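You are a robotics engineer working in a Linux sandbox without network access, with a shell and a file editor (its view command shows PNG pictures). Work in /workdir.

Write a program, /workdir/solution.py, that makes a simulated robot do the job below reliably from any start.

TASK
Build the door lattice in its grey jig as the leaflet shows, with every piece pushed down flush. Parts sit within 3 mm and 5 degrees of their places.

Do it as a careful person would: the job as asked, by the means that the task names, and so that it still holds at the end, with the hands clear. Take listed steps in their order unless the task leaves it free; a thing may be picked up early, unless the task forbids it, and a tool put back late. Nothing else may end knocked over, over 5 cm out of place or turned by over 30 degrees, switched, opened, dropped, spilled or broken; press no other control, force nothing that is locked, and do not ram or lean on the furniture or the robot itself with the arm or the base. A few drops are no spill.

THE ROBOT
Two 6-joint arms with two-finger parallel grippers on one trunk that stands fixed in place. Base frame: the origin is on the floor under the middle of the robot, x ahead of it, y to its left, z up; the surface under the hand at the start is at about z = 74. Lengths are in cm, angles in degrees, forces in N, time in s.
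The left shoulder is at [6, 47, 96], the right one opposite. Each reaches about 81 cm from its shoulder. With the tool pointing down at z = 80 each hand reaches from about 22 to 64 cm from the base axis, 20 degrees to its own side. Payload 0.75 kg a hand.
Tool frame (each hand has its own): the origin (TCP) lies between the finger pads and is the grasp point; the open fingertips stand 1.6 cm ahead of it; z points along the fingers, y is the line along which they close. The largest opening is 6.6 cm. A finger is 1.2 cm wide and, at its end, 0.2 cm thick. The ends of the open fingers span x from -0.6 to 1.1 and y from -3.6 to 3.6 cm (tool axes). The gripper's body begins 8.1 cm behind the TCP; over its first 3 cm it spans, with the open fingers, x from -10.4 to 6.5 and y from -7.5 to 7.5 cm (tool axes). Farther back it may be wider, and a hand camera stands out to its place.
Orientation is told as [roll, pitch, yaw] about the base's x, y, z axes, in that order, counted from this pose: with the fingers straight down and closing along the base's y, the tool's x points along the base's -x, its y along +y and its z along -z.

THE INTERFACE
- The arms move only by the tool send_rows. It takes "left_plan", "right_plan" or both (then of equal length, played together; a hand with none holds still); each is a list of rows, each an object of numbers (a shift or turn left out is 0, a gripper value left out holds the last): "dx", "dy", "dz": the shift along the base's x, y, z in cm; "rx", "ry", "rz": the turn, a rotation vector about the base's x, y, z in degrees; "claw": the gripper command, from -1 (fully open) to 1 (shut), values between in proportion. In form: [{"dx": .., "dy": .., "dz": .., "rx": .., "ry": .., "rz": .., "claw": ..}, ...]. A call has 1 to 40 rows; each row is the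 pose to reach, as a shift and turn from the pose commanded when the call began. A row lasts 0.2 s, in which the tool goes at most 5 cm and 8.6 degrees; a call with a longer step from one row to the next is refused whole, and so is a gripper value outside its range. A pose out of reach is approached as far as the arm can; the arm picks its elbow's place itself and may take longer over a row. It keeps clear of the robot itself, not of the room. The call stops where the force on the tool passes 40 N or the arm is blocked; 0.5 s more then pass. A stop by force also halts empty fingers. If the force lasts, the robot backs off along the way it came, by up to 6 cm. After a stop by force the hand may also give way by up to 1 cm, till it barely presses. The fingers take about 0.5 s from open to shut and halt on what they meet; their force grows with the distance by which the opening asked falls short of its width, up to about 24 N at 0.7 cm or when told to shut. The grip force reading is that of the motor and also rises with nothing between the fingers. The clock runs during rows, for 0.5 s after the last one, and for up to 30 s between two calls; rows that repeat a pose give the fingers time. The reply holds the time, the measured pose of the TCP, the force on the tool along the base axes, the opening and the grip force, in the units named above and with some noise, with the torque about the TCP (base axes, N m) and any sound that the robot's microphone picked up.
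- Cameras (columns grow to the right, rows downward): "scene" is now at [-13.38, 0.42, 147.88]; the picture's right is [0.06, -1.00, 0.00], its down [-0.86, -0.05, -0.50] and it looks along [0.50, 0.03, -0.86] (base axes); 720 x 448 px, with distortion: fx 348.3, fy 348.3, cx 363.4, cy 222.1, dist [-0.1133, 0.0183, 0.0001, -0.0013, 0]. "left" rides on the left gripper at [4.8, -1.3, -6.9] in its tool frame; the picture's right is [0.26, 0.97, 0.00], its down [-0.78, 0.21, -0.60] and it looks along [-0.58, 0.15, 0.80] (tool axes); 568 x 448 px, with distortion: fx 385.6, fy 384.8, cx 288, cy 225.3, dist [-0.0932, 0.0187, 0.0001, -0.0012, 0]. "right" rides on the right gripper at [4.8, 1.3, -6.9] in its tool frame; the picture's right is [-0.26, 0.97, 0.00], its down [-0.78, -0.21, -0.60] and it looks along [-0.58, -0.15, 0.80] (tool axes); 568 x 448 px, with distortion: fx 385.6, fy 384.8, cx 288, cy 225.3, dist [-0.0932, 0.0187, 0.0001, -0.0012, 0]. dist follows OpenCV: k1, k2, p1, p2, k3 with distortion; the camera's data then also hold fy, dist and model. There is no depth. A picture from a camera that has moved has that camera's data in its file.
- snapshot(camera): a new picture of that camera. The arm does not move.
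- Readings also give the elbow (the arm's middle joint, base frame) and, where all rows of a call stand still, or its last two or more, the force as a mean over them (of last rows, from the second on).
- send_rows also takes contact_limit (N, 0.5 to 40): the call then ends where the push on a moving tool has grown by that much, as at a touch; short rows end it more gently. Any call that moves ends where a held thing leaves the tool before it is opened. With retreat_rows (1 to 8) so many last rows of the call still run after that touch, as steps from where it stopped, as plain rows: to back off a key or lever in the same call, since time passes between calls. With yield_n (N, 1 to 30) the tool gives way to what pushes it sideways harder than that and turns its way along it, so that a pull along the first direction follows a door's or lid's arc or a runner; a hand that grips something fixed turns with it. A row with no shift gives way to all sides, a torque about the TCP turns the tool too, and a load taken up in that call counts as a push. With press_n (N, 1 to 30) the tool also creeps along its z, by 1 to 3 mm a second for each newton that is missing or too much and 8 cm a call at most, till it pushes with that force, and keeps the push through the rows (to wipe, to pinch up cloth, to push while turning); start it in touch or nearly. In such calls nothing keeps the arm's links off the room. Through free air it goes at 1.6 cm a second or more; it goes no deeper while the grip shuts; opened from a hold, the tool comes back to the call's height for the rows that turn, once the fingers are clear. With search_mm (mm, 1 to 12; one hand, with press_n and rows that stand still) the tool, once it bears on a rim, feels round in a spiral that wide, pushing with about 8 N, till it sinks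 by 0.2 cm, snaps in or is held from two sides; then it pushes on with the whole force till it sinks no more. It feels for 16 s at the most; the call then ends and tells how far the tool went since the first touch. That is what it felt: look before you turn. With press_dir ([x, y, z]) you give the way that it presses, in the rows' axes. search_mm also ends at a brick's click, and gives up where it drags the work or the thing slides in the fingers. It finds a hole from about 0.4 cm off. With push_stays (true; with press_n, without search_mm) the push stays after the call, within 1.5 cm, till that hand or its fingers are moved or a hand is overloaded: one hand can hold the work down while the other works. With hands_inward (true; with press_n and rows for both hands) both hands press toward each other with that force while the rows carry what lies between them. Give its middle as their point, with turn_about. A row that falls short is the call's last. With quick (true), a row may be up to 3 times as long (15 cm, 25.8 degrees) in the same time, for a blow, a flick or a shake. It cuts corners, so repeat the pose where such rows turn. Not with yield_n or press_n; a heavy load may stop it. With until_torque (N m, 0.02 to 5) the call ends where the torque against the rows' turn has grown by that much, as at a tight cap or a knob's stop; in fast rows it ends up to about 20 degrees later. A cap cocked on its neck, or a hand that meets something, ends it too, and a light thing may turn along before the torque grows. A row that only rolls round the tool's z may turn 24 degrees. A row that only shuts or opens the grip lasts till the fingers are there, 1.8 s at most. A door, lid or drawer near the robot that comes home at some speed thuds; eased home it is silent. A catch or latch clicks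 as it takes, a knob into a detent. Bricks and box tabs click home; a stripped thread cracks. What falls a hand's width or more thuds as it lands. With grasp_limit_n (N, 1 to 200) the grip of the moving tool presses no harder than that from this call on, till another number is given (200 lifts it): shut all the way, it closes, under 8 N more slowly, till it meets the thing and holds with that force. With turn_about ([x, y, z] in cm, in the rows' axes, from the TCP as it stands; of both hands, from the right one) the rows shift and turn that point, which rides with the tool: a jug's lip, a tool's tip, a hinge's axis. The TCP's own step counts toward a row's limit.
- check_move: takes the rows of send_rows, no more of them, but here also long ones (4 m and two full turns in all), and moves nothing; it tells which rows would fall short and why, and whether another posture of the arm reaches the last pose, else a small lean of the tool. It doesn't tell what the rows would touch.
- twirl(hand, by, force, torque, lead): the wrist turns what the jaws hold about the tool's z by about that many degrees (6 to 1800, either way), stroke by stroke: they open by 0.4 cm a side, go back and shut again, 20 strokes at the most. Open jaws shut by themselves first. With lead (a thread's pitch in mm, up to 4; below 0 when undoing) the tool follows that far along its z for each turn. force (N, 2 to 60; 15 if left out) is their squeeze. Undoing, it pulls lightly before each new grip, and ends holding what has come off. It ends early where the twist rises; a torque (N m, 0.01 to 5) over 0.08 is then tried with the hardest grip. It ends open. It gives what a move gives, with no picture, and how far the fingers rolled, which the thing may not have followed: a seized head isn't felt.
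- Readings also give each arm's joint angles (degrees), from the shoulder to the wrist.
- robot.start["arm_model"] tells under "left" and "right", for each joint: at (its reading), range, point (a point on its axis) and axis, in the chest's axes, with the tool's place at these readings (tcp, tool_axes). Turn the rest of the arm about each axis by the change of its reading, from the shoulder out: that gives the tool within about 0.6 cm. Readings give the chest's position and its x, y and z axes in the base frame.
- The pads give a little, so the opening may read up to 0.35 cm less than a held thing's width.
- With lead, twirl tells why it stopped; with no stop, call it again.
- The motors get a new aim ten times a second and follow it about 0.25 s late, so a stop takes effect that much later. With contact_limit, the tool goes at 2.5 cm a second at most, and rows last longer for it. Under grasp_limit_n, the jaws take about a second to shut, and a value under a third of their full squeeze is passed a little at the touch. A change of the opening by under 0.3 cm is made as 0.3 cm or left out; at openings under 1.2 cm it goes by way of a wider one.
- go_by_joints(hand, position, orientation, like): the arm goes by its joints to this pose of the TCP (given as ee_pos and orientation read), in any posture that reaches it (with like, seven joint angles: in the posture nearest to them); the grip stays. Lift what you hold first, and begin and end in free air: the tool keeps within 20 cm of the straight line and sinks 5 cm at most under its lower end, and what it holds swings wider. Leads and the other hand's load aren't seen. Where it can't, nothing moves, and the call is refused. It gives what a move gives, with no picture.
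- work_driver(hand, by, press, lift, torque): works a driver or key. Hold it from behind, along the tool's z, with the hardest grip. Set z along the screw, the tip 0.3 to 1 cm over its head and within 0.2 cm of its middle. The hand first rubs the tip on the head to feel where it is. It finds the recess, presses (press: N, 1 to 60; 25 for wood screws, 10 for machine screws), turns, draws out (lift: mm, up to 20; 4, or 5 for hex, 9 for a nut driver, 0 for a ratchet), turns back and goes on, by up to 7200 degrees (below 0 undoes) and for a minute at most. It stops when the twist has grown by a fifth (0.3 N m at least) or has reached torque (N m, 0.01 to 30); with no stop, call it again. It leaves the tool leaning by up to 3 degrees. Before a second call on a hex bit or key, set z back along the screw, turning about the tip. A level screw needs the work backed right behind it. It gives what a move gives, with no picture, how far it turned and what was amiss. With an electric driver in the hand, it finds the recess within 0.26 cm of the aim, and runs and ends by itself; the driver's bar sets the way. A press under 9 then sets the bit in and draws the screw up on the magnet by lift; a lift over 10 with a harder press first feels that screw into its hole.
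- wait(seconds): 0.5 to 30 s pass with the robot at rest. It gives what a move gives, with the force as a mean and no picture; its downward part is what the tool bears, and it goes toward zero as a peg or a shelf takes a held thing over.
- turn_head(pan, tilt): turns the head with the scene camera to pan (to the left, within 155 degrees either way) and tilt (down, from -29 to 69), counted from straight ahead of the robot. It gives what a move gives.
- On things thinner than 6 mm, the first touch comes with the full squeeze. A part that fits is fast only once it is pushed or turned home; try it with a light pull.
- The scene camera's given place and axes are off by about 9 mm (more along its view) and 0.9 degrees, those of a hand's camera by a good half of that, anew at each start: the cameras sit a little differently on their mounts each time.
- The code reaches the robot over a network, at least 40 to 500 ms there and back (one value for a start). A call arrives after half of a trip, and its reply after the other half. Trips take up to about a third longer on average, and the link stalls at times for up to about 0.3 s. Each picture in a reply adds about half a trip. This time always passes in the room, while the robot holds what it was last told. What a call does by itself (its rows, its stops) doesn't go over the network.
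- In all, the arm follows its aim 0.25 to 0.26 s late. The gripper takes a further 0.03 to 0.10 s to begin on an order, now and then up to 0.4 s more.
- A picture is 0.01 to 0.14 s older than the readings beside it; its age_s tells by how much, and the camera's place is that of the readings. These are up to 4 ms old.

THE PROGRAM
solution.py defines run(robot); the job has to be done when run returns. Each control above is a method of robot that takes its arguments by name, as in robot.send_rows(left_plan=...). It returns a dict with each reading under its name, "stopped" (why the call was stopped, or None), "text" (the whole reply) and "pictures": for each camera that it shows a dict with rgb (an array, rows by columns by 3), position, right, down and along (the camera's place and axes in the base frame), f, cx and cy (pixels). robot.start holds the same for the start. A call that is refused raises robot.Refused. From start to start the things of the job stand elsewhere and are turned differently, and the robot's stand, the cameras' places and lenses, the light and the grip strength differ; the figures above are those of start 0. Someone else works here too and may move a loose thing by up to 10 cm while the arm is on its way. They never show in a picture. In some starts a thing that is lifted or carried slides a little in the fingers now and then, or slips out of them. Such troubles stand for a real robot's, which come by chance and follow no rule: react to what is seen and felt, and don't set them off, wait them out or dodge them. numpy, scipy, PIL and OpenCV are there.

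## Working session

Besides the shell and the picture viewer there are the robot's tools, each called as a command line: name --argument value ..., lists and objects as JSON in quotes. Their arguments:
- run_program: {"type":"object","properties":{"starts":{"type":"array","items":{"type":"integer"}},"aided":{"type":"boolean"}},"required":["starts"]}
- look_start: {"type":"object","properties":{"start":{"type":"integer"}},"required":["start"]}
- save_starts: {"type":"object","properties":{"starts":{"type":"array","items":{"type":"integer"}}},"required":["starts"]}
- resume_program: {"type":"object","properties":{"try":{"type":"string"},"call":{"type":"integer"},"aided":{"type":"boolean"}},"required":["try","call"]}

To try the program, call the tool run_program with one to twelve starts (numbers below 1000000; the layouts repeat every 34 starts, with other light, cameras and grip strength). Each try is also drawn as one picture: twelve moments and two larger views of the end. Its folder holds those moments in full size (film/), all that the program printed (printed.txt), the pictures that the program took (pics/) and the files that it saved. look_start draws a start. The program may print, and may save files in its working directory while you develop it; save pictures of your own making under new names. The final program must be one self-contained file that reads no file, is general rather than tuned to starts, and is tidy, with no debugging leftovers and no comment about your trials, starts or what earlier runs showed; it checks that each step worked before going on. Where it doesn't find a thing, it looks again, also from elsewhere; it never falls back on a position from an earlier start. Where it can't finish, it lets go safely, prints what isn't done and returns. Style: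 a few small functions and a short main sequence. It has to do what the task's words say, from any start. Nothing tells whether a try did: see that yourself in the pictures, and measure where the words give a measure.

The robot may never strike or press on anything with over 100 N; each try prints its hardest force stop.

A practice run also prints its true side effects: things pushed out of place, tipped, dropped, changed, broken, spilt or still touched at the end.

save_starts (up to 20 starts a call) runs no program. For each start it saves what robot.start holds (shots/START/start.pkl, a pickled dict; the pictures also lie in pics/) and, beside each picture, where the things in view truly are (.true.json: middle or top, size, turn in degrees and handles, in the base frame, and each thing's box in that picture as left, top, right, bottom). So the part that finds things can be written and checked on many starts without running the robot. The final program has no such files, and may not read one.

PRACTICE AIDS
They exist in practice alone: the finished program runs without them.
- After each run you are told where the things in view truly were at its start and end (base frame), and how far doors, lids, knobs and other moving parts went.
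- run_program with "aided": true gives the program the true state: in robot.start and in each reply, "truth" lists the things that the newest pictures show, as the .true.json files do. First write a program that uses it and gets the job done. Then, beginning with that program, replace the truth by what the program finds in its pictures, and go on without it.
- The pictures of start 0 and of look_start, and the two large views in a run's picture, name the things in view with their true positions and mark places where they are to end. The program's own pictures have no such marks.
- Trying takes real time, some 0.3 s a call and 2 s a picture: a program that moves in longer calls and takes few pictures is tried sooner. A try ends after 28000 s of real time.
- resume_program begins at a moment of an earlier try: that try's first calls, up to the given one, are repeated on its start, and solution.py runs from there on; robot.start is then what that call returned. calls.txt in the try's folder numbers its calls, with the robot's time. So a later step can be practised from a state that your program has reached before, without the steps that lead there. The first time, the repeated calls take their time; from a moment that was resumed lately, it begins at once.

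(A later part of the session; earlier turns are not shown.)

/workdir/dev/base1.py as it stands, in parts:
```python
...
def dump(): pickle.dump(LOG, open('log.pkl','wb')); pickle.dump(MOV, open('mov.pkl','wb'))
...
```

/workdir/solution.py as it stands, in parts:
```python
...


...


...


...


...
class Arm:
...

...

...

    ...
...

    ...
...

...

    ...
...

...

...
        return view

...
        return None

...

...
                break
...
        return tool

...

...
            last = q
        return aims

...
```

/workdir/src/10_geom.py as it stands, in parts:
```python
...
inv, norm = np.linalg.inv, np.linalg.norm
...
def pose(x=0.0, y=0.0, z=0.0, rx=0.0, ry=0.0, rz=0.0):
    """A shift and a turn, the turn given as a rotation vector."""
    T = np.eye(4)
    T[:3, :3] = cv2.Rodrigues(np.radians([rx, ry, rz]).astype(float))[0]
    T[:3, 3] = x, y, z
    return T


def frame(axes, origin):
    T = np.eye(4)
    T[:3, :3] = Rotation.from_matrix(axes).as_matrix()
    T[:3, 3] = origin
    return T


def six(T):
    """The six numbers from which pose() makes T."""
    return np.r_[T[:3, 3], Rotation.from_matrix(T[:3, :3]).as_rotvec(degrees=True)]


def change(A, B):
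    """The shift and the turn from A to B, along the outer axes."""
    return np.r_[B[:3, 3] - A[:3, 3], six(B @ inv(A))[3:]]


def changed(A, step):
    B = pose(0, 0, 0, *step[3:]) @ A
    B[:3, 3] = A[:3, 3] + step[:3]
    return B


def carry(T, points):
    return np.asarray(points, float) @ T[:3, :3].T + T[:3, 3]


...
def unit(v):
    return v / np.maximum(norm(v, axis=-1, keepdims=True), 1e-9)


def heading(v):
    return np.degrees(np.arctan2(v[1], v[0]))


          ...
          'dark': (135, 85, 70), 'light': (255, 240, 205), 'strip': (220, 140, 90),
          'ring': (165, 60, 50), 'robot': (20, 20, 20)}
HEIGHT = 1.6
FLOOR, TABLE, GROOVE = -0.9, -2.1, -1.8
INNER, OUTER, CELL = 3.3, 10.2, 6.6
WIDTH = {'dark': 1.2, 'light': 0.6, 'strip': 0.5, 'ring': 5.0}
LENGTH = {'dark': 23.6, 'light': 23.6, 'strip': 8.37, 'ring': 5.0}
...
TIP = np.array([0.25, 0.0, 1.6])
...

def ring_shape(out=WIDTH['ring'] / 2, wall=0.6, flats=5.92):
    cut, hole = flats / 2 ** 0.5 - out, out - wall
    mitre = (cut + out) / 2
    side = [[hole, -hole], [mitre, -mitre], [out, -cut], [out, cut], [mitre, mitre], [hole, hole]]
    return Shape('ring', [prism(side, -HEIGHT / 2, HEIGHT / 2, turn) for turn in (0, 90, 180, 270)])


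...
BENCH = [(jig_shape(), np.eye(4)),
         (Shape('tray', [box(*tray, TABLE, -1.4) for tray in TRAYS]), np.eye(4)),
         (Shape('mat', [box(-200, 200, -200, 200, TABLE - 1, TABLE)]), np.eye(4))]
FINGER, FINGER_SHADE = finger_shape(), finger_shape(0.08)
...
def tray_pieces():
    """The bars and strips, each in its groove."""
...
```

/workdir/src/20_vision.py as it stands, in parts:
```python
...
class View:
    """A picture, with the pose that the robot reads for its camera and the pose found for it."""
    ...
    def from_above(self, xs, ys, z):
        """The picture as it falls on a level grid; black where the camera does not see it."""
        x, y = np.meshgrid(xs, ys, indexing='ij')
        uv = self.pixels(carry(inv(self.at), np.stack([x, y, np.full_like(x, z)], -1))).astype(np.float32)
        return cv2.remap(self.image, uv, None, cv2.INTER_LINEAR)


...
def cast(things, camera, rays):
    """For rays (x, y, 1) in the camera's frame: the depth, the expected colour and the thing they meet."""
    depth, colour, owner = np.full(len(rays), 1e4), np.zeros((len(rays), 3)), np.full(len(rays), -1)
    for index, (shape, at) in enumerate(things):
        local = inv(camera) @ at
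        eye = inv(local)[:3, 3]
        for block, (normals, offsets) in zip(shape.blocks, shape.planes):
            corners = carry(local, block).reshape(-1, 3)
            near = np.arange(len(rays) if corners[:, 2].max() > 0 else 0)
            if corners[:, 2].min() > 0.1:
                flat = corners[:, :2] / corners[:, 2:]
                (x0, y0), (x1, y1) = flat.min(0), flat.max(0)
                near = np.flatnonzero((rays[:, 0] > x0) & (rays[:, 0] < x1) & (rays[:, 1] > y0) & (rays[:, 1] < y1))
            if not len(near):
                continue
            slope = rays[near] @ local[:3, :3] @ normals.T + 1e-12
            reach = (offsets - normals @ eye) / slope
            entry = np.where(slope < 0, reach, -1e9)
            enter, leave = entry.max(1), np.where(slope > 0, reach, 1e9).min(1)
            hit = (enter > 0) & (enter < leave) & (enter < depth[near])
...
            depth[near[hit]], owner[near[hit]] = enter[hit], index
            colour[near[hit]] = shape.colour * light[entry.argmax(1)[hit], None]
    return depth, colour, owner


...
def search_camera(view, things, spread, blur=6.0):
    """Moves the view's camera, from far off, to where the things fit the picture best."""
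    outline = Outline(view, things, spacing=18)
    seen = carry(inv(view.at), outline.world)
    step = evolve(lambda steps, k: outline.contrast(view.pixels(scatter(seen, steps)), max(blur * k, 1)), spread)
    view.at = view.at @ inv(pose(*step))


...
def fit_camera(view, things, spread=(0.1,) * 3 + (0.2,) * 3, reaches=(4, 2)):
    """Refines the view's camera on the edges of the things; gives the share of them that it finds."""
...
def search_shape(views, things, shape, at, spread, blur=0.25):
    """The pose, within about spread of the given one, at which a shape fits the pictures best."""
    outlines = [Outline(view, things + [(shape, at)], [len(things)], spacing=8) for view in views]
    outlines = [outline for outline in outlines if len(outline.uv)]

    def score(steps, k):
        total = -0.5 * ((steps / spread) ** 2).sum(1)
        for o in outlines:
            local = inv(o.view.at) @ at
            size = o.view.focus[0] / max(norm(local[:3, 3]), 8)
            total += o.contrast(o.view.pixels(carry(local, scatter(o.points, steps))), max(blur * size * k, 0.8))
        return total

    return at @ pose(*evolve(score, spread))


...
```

View /workdir/tmp/a.png

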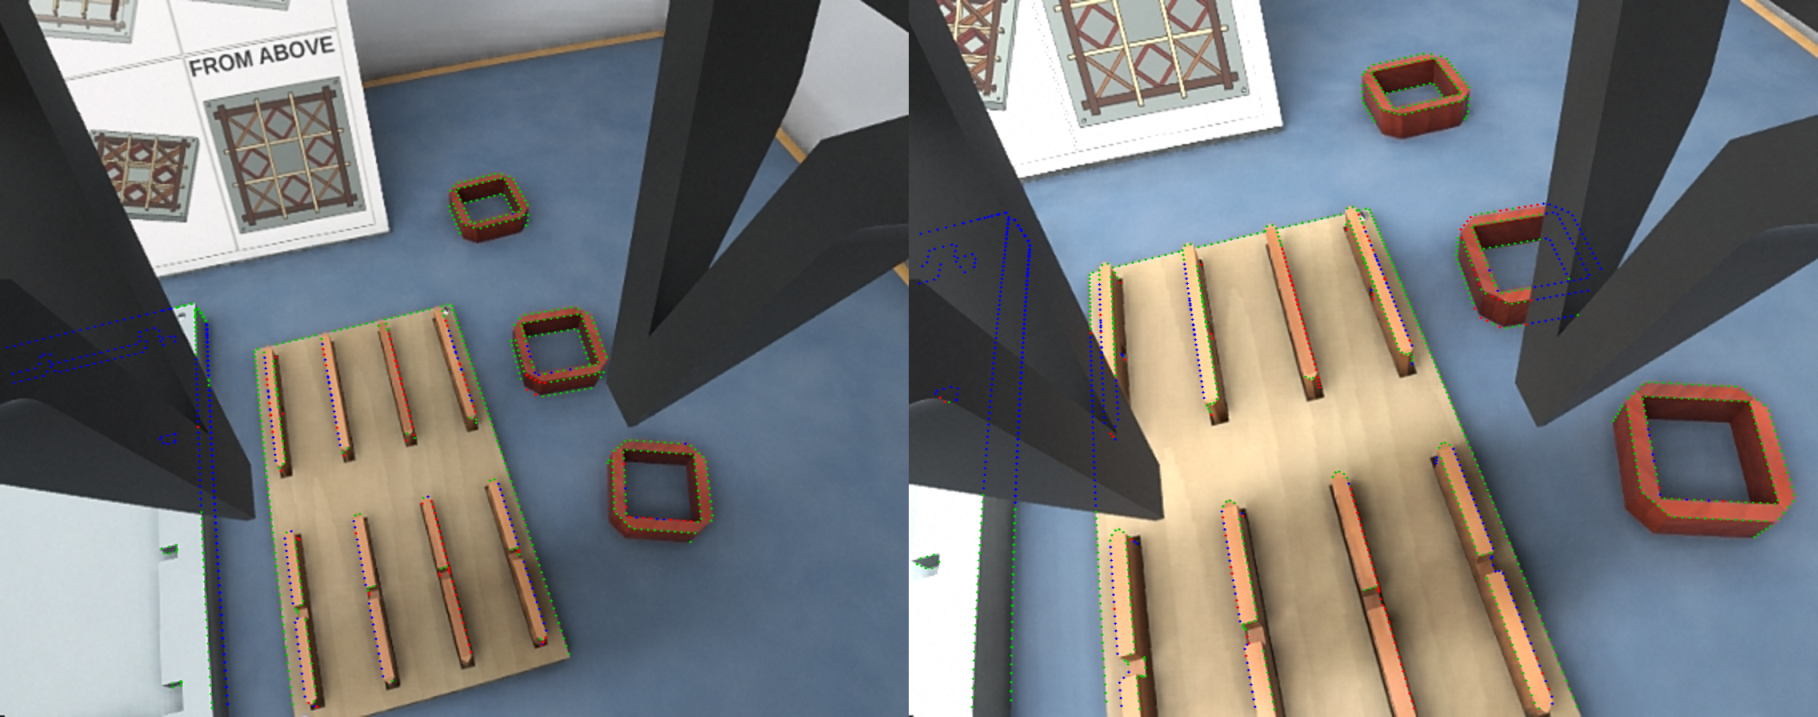

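```bash
cd /workdir; python3 - <<'EOF'
import re
s=open('src/10_geom.py').read()
s=s.replace("'ring': 4.76}","'ring': 5.0}").replace("wall=0.5,","wall=0.6,").replace("'robot': (40, 40, 40)","'robot': (20, 20, 20)")
open('src/10_geom.py','w').write(s)
s=open('src/20_vision.py').read()
s=s.replace("light = 0.6 + 0.4 * np.clip(normals @ at[2, :3], -0.5, 1)","light = 0.5 + 0.5 * np.clip(normals @ at[2, :3], -0.5, 1)")
open('src/20_vision.py','w').write(s)
EOF
cat > src/30_arm.py <<'EOF'


# ------------------------------------------------------------------------------------ the arms

DOWN = np.diag([-1.0, 1.0, -1.0, 1.0])
UPPER_ARM, FOREARM, HAND = (5.955, 0, 30), 30.0, 19.98
FULL_OPENING = 6.6
ROW_KEYS = ('dx', 'dy', 'dz', 'rx', 'ry', 'rz')
MODEL_SPREAD = np.r_[[2.5] * 6, 0.03, 0.15, [0.5] * 2, [2.0] * 3, 0.15, 0.15, [0.15] * 3, [0.4] * 3]


def links(q):
    """Elbow, wrist and tool, seen from the shoulder, for the six joint angles."""
    elbow = pose(rz=q[0]) @ pose(ry=q[1]) @ pose(*UPPER_ARM, ry=q[2])
    wrist = elbow @ pose(z=FOREARM, rz=q[3])
    return elbow, wrist, wrist @ pose(ry=q[4]) @ pose(z=HAND, rz=q[5])


def joint_angles(tool):
    """The joint angles for a tool pose seen from the shoulder; the arm is stretched if it is too far."""
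    wrist = tool[:3, 3] - HAND * tool[:3, 2]
    upper, crank = norm(UPPER_ARM), np.arctan2(UPPER_ARM[0], UPPER_ARM[2])
    bend = np.arccos(np.clip((wrist @ wrist - upper ** 2 - FOREARM ** 2) / (2 * upper * FOREARM), -1, 1))
    tilt = np.arctan2(norm(wrist[:2]), wrist[2]) - np.arctan2(FOREARM * np.sin(bend), upper + FOREARM * np.cos(bend))
    waist, shoulder, elbow = heading(wrist), np.degrees(tilt - crank), np.degrees(bend + crank)
    M = inv(pose(rz=waist) @ pose(ry=shoulder + elbow)) @ tool
    return np.array([waist, shoulder, elbow, heading(M[:2, 2]), np.degrees(np.arccos(np.clip(M[2, 2], -1, 1))),
                     heading((-M[2, 0], M[2, 1]))])


def slack(q):
    """How many degrees the arm stays inside the range in which it moves well."""
    return min(70 - q[1], (q[2] - 14) / 2, 170 - q[2], 170 - abs(q[3]), q[4] - 8, 120 - q[4], 172 - abs(q[5]))


def sag(q, softness):
    """How far shoulder, elbow and wrist give under the arm's own weight."""
    elbow, wrist, tool = links(q)
    hand = tool[:3, 3] - 9 * tool[:3, 2]
    out = pose(rz=q[0])[:3, 0]
    weight = np.cross(hand - wrist[:3, 3], (0, 0, -0.07))
    loads = (0.14 * wrist[:3, 3] @ out - 8, 0.11 * (wrist - elbow)[:3, 3] @ out - 3.3,
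             weight @ wrist[:3, 2], weight @ wrist[:3, 1])
    return np.r_[0, softness * loads, 0]


def hand_shapes(tool, opening, finger=FINGER_SHADE):
    return [(finger, tool @ pose(y=opening / 2)), (finger, tool @ pose(y=-opening / 2) @ np.diag([1, -1, 1, 1]))]


def claw(opening):
    return float(np.clip(1 - 2 * opening / FULL_OPENING, -1, 1))


class Arm:
    """One arm. Its joint readings are off, so it learns from its camera where its hand truly is."""

    def __init__(self, robot, side):
        self.robot, self.side, self.sign = robot, side, 1 if side == 'left' else -1
        start = robot.start
        self.shoulder = np.add(start['chest position'], start['arm_model'][side]['point'][1]).round()
        self.note(start)
        self.aim = self.q.copy()
        self.given_camera = inv(self.read_tool(self.q)) @ View(start['pictures'][side]).read
        self.camera = self.given_camera
        self.model, self.sightings = np.zeros(len(MODEL_SPREAD)), []
        self.jig, self.local = np.eye(4), np.zeros(6)
        self.lead = np.array([[-0.25, -1.1, -0.3, -0.15, -0.3, -0.42], [0.25, 0.3, 0.2, 0.15, 0.3, 0.42]])

    def note(self, reply):
        self.reply = reply
        axes = Rotation.from_euler('xyz', reply[f'{self.side}_orientation'], degrees=True).as_matrix()
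        self.q = joint_angles(frame(axes, reply[f'{self.side}_ee_pos'] - self.shoulder) @ DOWN)
        self.opening = reply[f'{self.side}_grip_width']

    def read_tool(self, q):
        return pose(*self.shoulder) @ links(q)[2]

    def mount(self, model):
        """The shoulder in the jig's frame."""
        return inv(self.jig) @ pose(*self.shoulder + model[10:13], *model[13:15])

    def modelled_tool(self, q, model):
        return self.mount(model) @ links(q + model[:6] + sag(q, model[6:10]))[2] @ pose(*model[15:])

    def tool(self, q=None):
        """Where the tool truly is, now or at other joint readings."""
        return changed(self.modelled_tool(self.q if q is None else q, self.model), self.local)

    def joints(self, tool):
        """The joint readings at which the tool truly has this pose."""
        model = self.model
        q = joint_angles(inv(self.mount(model)) @ changed(tool, -self.local) @ inv(pose(*model[15:]))) - model[:6]
        return q - sag(q, model[6:10])

    def tip(self):
        return carry(self.tool(), TIP)

    def learn(self):
        """Fits the arm's errors to all that its camera has seen."""
        def residuals(model):
            return np.concatenate([change(self.modelled_tool(q, model), tool) / ([0.03] * 3 + [0.08] * 3)
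                                   for q, tool in self.sightings] + [model / MODEL_SPREAD])

        self.model = least_squares(residuals, self.model, loss='soft_l1', f_scale=2, x_scale=MODEL_SPREAD, max_nfev=12).x
        self.local = np.zeros(6)

    def snapshot(self):
        """A new picture of the hand's camera, placed where the arm believes it is."""
        view = View(self.robot.snapshot(camera=self.side)['pictures'][self.side])
        self.q = joint_angles(pose(*-self.shoulder) @ view.read @ inv(self.given_camera))
        view.at = self.tool() @ self.camera
        view.shades = hand_shapes(self.tool(), self.opening)
        return view

    def send(self, aims, opening=None, **options):
        """Plays rows of joint aims, and takes note of where the arm got to."""
        for first in range(0, len(aims), 40):
            rows = aims[first:first + 40]
            start = self.read_tool(self.aim)
            plan = [dict(zip(ROW_KEYS, change(start, self.read_tool(q)).tolist())) for q in rows]
            if opening is not None:
                plan[0]['claw'] = claw(opening)
            reply = self.robot.send_rows(**{f'{self.side}_plan': plan}, **options)
            self.note(reply)
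            self.aim = np.array(self.q if reply['stopped'] else rows[-1])
            if reply['stopped']:
                return reply['stopped']
        return None

    def jump(self, tool):
        """Goes by the joints through free air; after it the aim is known exactly."""
        q = self.joints(tool)
        goal = self.read_tool(q)
        angles = Rotation.from_matrix((goal @ DOWN)[:3, :3]).as_euler('xyz', degrees=True)
        self.note(self.robot.go_by_joints(hand=self.side, position=goal[:3, 3].tolist(), orientation=angles.tolist()))
        self.aim = q

    def in_reach(self, tool):
        """The pose, drawn toward the shoulder as far as it must be."""
        inward = unit((self.mount(self.model) - tool)[:3, 3] * [1, 1, 0])
        for _ in range(60):
            if slack(self.joints(tool)) > 1:
                break
            tool = pose(*0.25 * inward) @ tool
        return tool

    def path(self, start, goal, pace, fit=True):
        """Joint readings along the straight way of the fingertips, at about pace cm a row."""
        start, goal = start @ pose(*TIP), goal @ pose(*TIP)
        step = change(start, goal)
        count = int(np.ceil(max(norm(step[:3]) / pace, norm(step[3:]) / min(6, 4 * pace), 1)))
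        poses = [changed(start, step * k / count) @ pose(*-TIP) for k in range(1, count + 1)]
        return [self.joints(self.in_reach(tool) if fit else tool) for tool in poses]

    def led(self, way):
        """Aims that run ahead of the joint readings in a way by as much as friction holds each joint back."""
        aims, lead, last = [], self.aim - self.q, self.q
        for q in way:
            lead = np.clip(lead + 4 * (q - last), *self.lead)
            aims.append(np.minimum(q + lead, [175, 69.9, 178, 175, 126, 175]))
            last = q
        return aims

    def move(self, *tools, pace=2.5, opening=None, fit=True, **options):
        way, start = [], self.tool()
        for tool in tools:
            way += self.path(start, tool, pace, fit)
            start = tool
        return self.send(self.led(way), opening, **options)

    def grip(self, opening, rows=3, **options):
        return self.send([self.aim] * rows, opening, **options)
EOF
cat > src/40_survey.py <<'EOF'


# ------------------------------------------------------------------------------------ finding the bench

def hand_pose(tip, yaw=0.0, lean=0.0, cross=0.0):
    """The tool with its fingertips at tip, turned by yaw, leaning ahead by lean and to its left by cross."""
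    return pose(*tip, rz=yaw) @ pose(rx=cross) @ pose(ry=-lean) @ DOWN @ pose(*-TIP)


def find_jig(view, things):
    """The jig's pose in the base frame, from a picture of the scene camera; None if it does not show."""
    grid, table = 0.25, 74.0
    xs, ys = np.arange(15, 105, grid), np.arange(-70, 75, grid)
    top = view.from_above(xs, ys, table + 1.5)
    brightness = top.sum(2) + 1
    wood = np.clip(12 * (top[..., 0] - top[..., 2]) / brightness, -1, 1) * (brightness > 150)
    offsets = np.stack(np.meshgrid(np.arange(-24, 24, grid), np.arange(-36, 50, grid), [0], indexing='ij'), -1)[:, :, 0]
    best = []
    for yaw in np.arange(-15, 15.1, 1.5):
        x, y, _ = np.moveaxis(carry(pose(rz=-yaw), offsets), -1, 0)
        pattern = sum(weight * ((x > x0 - m) & (x < x1 + m) & (y > y0 - m) & (y < y1 + m))
                      for x0, x1, y0, y1 in TRAYS for weight, m in ((2, 0), (-1, 2.5)))
        _, score, _, (column, row) = cv2.minMaxLoc(cv2.matchTemplate(wood, pattern.astype(np.float32), cv2.TM_CCORR))
        best.append((score, xs[row] + 24, ys[column] + 36, yaw))
    _, x, y, yaw = max(best)
    view.at = inv(pose(x, y, table - TABLE, rz=yaw)) @ view.read
    search_camera(view, things, [1, 1, 1.5, 0.3, 0.3, 1], blur=3)
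    if fit_camera(view, things, (2,) * 6, (3, 2, 2)) < 0.5:
        return None
    jig = six(view.read @ inv(view.at))
    sight = jig[:3] - view.read[:3, 3]
    return pose(*view.read[:3, 3] + sight * (table - TABLE - view.read[2, 3]) / sight[2], rz=jig[5])
EOF
cat > dev/hook.py <<'EOF'


import pickle, time
LOG, MOV = [], []
class Spy:
    def __init__(s, robot): s.robot, s.start, s.Refused, s.n = robot, robot.start, robot.Refused, 0
    def __getattr__(s, name):
        def call(**kw):
            r = getattr(s.robot, name)(**kw); s.n += 1
            if name == 'snapshot': LOG.append(dict(cam=kw['camera'], pic=r['pictures'][kw['camera']], n=s.n))
            else: MOV.append(dict(name=name, kw=kw, n=s.n, r={k: v for k, v in r.items() if k != 'pictures'}))
            if r.get('stopped'): print('   STOP', s.n, r['stopped'])
            return r
        return call
np.set_printoptions(precision=2, suppress=True, linewidth=220)
KEEP = {}
def run(robot):
    try: main(Spy(robot))
    finally: pickle.dump((LOG, MOV, KEEP, robot.start), open('log.pkl', 'wb'))
EOF
cat > dev/mk.sh <<'EOF'
#!/bin/bash
cd /workdir; cat src/[1-8]*.py dev/hook.py $1 > solution.py; python3 -m py_compile solution.py
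EOF
chmod +x dev/mk.sh
cat > dev/e1.py <<'EOF'
def main(robot):
    arms = [Arm(robot, s) for s in ('left', 'right')]
    things = BENCH + [(p.shape, p.at) for p in tray_pieces()]
    for a in arms:
        a.jump(hand_pose((36, 38 * a.sign, 96), -20 * a.sign)); print(a.reply['text']); print(a.q - a.aim)
    robot.turn_head(pan=0, tilt=48)
    jig = find_jig(View(robot.snapshot(camera='scene')['pictures']['scene']), things); print(six(jig))
    for a in arms:
        a.jig = jig; s = a.sign; KEEP[a.side] = []
        a.move(hand_pose((-8, 8 * s, 14), -35 * s, 10)); print(a.q - a.aim)
        for o in (6.6, 5, 3.3, 2, 1.2, .5, 0):
            a.grip(o, 4); v = a.snapshot(); KEEP[a.side].append((len(LOG) - 1, a.opening, a.q)); print(o, a.opening)
        a.grip(6.6)
        for tip, yaw, lean, cross in [((-8, 4 * s, 8), -10 * s, 15, -10 * s), ((2, 8 * s, 6), -40 * s, 35, 0), ((-2, 10 * s, 6), -90 * s, 25, 15 * s), ((-5, 22 * s, 8), 0, 30, 0), ((-6, 24 * s, 6), 0, 0, 0), ((-3, 20 * s, 8), -70 * s, 0, 0)]:
            goal = hand_pose(tip, yaw, lean, cross); a.move(goal); print(a.joints(goal), a.q - a.aim, change(goal, a.tool()))
            v = a.snapshot(); KEEP[a.side].append((len(LOG) - 1, a.opening, a.q))
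        a.move(hand_pose((-20, 38 * s, 18), -20 * s))
EOF
dev/mk.sh dev/e1.py
```

```text
(no output)
```

run_program --starts '[0,1]'

```text
start 0: the program ran to its end; ended at 96 s after 62 calls; force stops 0; side effects: none; picture: runs/009_start0/film.png
truly, at the start (base frame, cm): 
truly, at the end (base frame, cm): 
.0, 0.0, 0.0], [0.0, 1.0, 0.0], [0.0, 0.0, 1.0]]
head pan, tilt: [3.3, 59.8]
[-0.15  1.09  0.11  0.06 -0.11 -0.47]
clock: 3.6
left_ee_pos: [36.17, 37.87, 96.93]
left_orientation: [0.0, 1.3, -19.9]
left_wrist_force: [4.6, -2.6, 0.3]
left_torque: [0.02, -0.09, 0.07]
left_grip_width: 6.6
left_finger_force: 0.1
left_joint angles: [16.9, -4.7, 0.0, 113.1, -0.1, 72.9, -3.0]
left_elbow: [9.41, 45.98, 126.41]
right_ee_pos: [36.21, -37.84, 97.0]
right_orientation: [0.1, 1.1, 20.0]
right_wrist_force: [6.8, 2.5, 0.8]
right_torque: [-0.09, 0.03, -0.07]
right_grip_width: 6.6
right_finger_force: 0.0
right_joint angles: [16.8, -4.7, 0.0, 113.0, 0.0, 72.8, -3.2]
right_elbow: [9.29, -46.01, 126.41]
chest position: [-0.01, 0.01, 96.01]
chest axes: [[1.0, 0.0, 0.0], [0.0, 1.0, 0.0], [0.0, 0.0, 1.0]]
head pan, tilt: [3.3, 59.8]
[0.12 1.05 0.04 0.04 0.01 0.11]
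[57.83 -4.92 76.1   0.    0.   -0.13]
[ 0.09  0.93  1.16 -0.05 -0.24 -0.37]
6.6 6.6
5 5.0
3.3 3.3
2 2.01
1.2 1.21
0.5 0.59
0 0.0
[-47.89  57.84  36.43   1.6   67.83 -39.45] [ 0.23  1.65  0.86 -0.08 -0.21  0.46] [-0.27  0.31 -1.64  1.14  0.93 -0.08]
[-39.01  56.54  48.24  -0.99  40.23   1.67] [-0.13  0.65  0.18  0.25  0.47 -0.24] [-0.23  0.4  -1.43  1.09  1.04 -0.06]
[-36.4   51.01  56.76 -16.1   46.74  65.5 ] [-0.37  2.39  0.27  0.46 -0.   -0.61] [-0.56  0.31 -1.8   1.38  1.57 -0.13]
[-39.46  32.52  87.89  29.9   39.48 -59.29] [ 0.38  1.94  0.28 -0.39 -0.4   0.63] [-0.29  0.32 -1.09  0.7   1.1   0.02]
[-31.17  44.95  63.2   -0.    71.85 -31.04] [-0.14  0.31  1.38 -0.02 -0.34 -0.08] [-0.56  0.39 -1.1   0.7   1.5  -0.18]
[-33.29  57.98  34.27  -0.    87.75  36.84] [ 0.36  0.34  1.5  -0.05 -0.24 -0.25] [-0.48  0.36 -1.27  0.87  1.7  -0.05]
[-0.15  0.32  1.37  0.03  0.02  0.65]
6.6 6.6
5 5.0
3.3 3.3
2 2.01
1.2 1.21
0.5 0.59
0 0.0
[40.62 39.29 71.72  0.87 51.04 31.63] [-0.23  0.62 -0.15  0.13  0.48 -0.33] [-0.2  -0.16 -0.98 -0.74  0.88 -0.06]
[ 30.57  43.51  73.74  11.17  28.56 -17.48] [ 0.15  0.61  0.86 -0.9   0.14  1.08] [-0.28 -0.45 -1.35 -0.96  1.02 -0.33]
[ 27.43  40.02  77.92  24.48  39.95 -81.61] [ 0.37  2.15  0.52 -0.3   0.    0.6 ] [-0.65 -0.19 -1.44 -0.89  1.71  0.14]
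[ 29.06  23.74 103.49 -29.82  29.36  52.36] [-0.21  1.7   0.07  0.08 -0.03 -0.32] [-0.3  -0.19 -0.7  -0.61  0.9  -0.11]
[21.46 36.01 79.86  0.   64.14 21.59] [ 0.18  0.15  1.53 -0.13 -0.59  0.41] [-0.65 -0.31 -0.96 -0.5   1.3  -0.06]
[ 24.55  43.11  62.65  -0.    74.23 -45.32] [-0.22  0.55  1.12 -0.23 -0.07  0.46] [-0.6  -0.27 -1.2  -0.87  1.7   0.02]

start 1: the program ran to its end; ended at 107 s after 62 calls; force stops 0; side effects: none; picture: runs/009_start1/film.png
truly, at the start (base frame, cm): 
truly, at the end (base frame, cm): 
, [-0.0001, 1.0, 0.0], [0.0, 0.0, 1.0]]
head pan, tilt: [3.2, 51.6]
[-0.24  1.42 -0.21  0.08  0.28 -0.37]
clock: 3.7
left_ee_pos: [36.12, 37.83, 96.9]
left_orientation: [0.0, 1.5, -20.0]
left_wrist_force: [6.7, -1.9, 0.1]
left_torque: [0.01, 0.11, 0.06]
left_grip_width: 6.59
left_finger_force: 0.1
left_joint angles: [17.0, -4.5, 0.0, 113.0, -0.1, 73.1, -3.0]
left_elbow: [9.39, 46.0, 126.4]
right_ee_pos: [36.15, -37.72, 96.97]
right_orientation: [0.0, 1.2, 19.9]
right_wrist_force: [6.4, 4.3, 1.3]
right_torque: [-0.03, 0.04, -0.15]
right_grip_width: 6.59
right_finger_force: 0.0
right_joint angles: [17.2, -4.6, 0.0, 113.0, -0.1, 72.9, -2.8]
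right_elbow: [9.3, -46.01, 126.39]
chest position: [0.02, -0.0, 96.0]
chest axes: [[1.0, 0.0, 0.0], [0.0, 1.0, 0.0], [0.0, 0.0, 1.0]]
head pan, tilt: [3.2, 51.6]
[ 0.42  1.09  0.06 -0.06  0.05  0.54]
[57.43 -2.68 76.1   0.    0.    0.58]
[ 0.14  0.15  2.01 -0.2  -0.44  0.03]
6.6 6.59
5 4.99
3.3 3.31
2 1.99
1.2 1.21
0.5 0.59
0 0.0
[-46.86  51.21  49.28   1.57  61.61 -39.29] [ 0.22  0.4   0.41 -0.29  0.13  0.4 ] [-0.28  0.2  -1.13  0.74  0.88  0.01]
[-37.67  51.71  57.76  -1.72  35.56   2.83] [-0.05  0.59  0.46  0.39  0.14 -0.61] [-0.19  0.51 -1.46  0.96  1.02  0.27]
[-34.95  46.91  64.71 -17.63  43.25  68.01] [-0.19  2.24  0.25  0.14 -0.07 -0.22] [-0.43  0.36 -1.55  1.06  1.42 -0.17]
[-38.    29.59  93.17  31.11  37.13 -60.33] [ 0.08  1.95  0.12  0.14  0.19 -0.06] [-0.38  0.26 -0.98  1.05  1.    0.31]
[-29.53  41.32  70.03  -0.    68.65 -30.12] [-0.02  0.41  1.08  0.01 -0.37 -0.24] [-0.4   0.43 -1.02  0.6   1.3   0.11]
[-31.79  51.42  46.97   0.    81.61  37.62] [ 0.21  0.48  1.27  0.13 -0.27 -0.49] [-0.51  0.27 -1.27  0.94  1.51  0.03]
[-0.24  0.19  1.74  0.1  -0.42  0.36]
6.6 6.59
5 4.99
3.3 3.31
2 1.99
1.2 1.21
0.5 0.59
0 0.0
[42.54 41.71 67.24  0.38 53.09 33.1 ] [-0.27  0.58 -0.14  0.13  0.57 -0.53] [-0.2  -0.21 -0.97 -0.84  0.86  0.1 ]
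[ 32.7   45.36  70.15   9.04  30.05 -14.31] [ 0.22  0.35  0.96 -0.65  0.34  0.88] [-0.37 -0.37 -1.18 -0.9   1.07 -0.18]
[ 29.65  41.65  74.8   23.03  40.77 -78.8 ] [ 0.37  2.33  0.38 -0.31  0.19  0.3 ] [-0.68 -0.22 -1.6  -1.11  1.78  0.46]
[ 31.56  25.14 101.06 -30.    30.98  53.8 ] [-0.3   1.83  0.11 -0.07 -0.13 -0.2 ] [-0.27 -0.28 -0.82 -0.7   0.9  -0.18]
[23.81 37.38 77.34 -0.   65.28 23.22] [ 0.3   0.18  1.52 -0.28 -0.75  0.41] [-0.6  -0.25 -0.99 -0.6   1.1   0.12]
[ 26.72  45.06  59.01   0.    75.93 -43.86] [-0.34  0.38  1.41 -0.04 -0.33  0.5 ] [-0.57 -0.33 -1.2  -0.68  1.63 -0.2 ]
```

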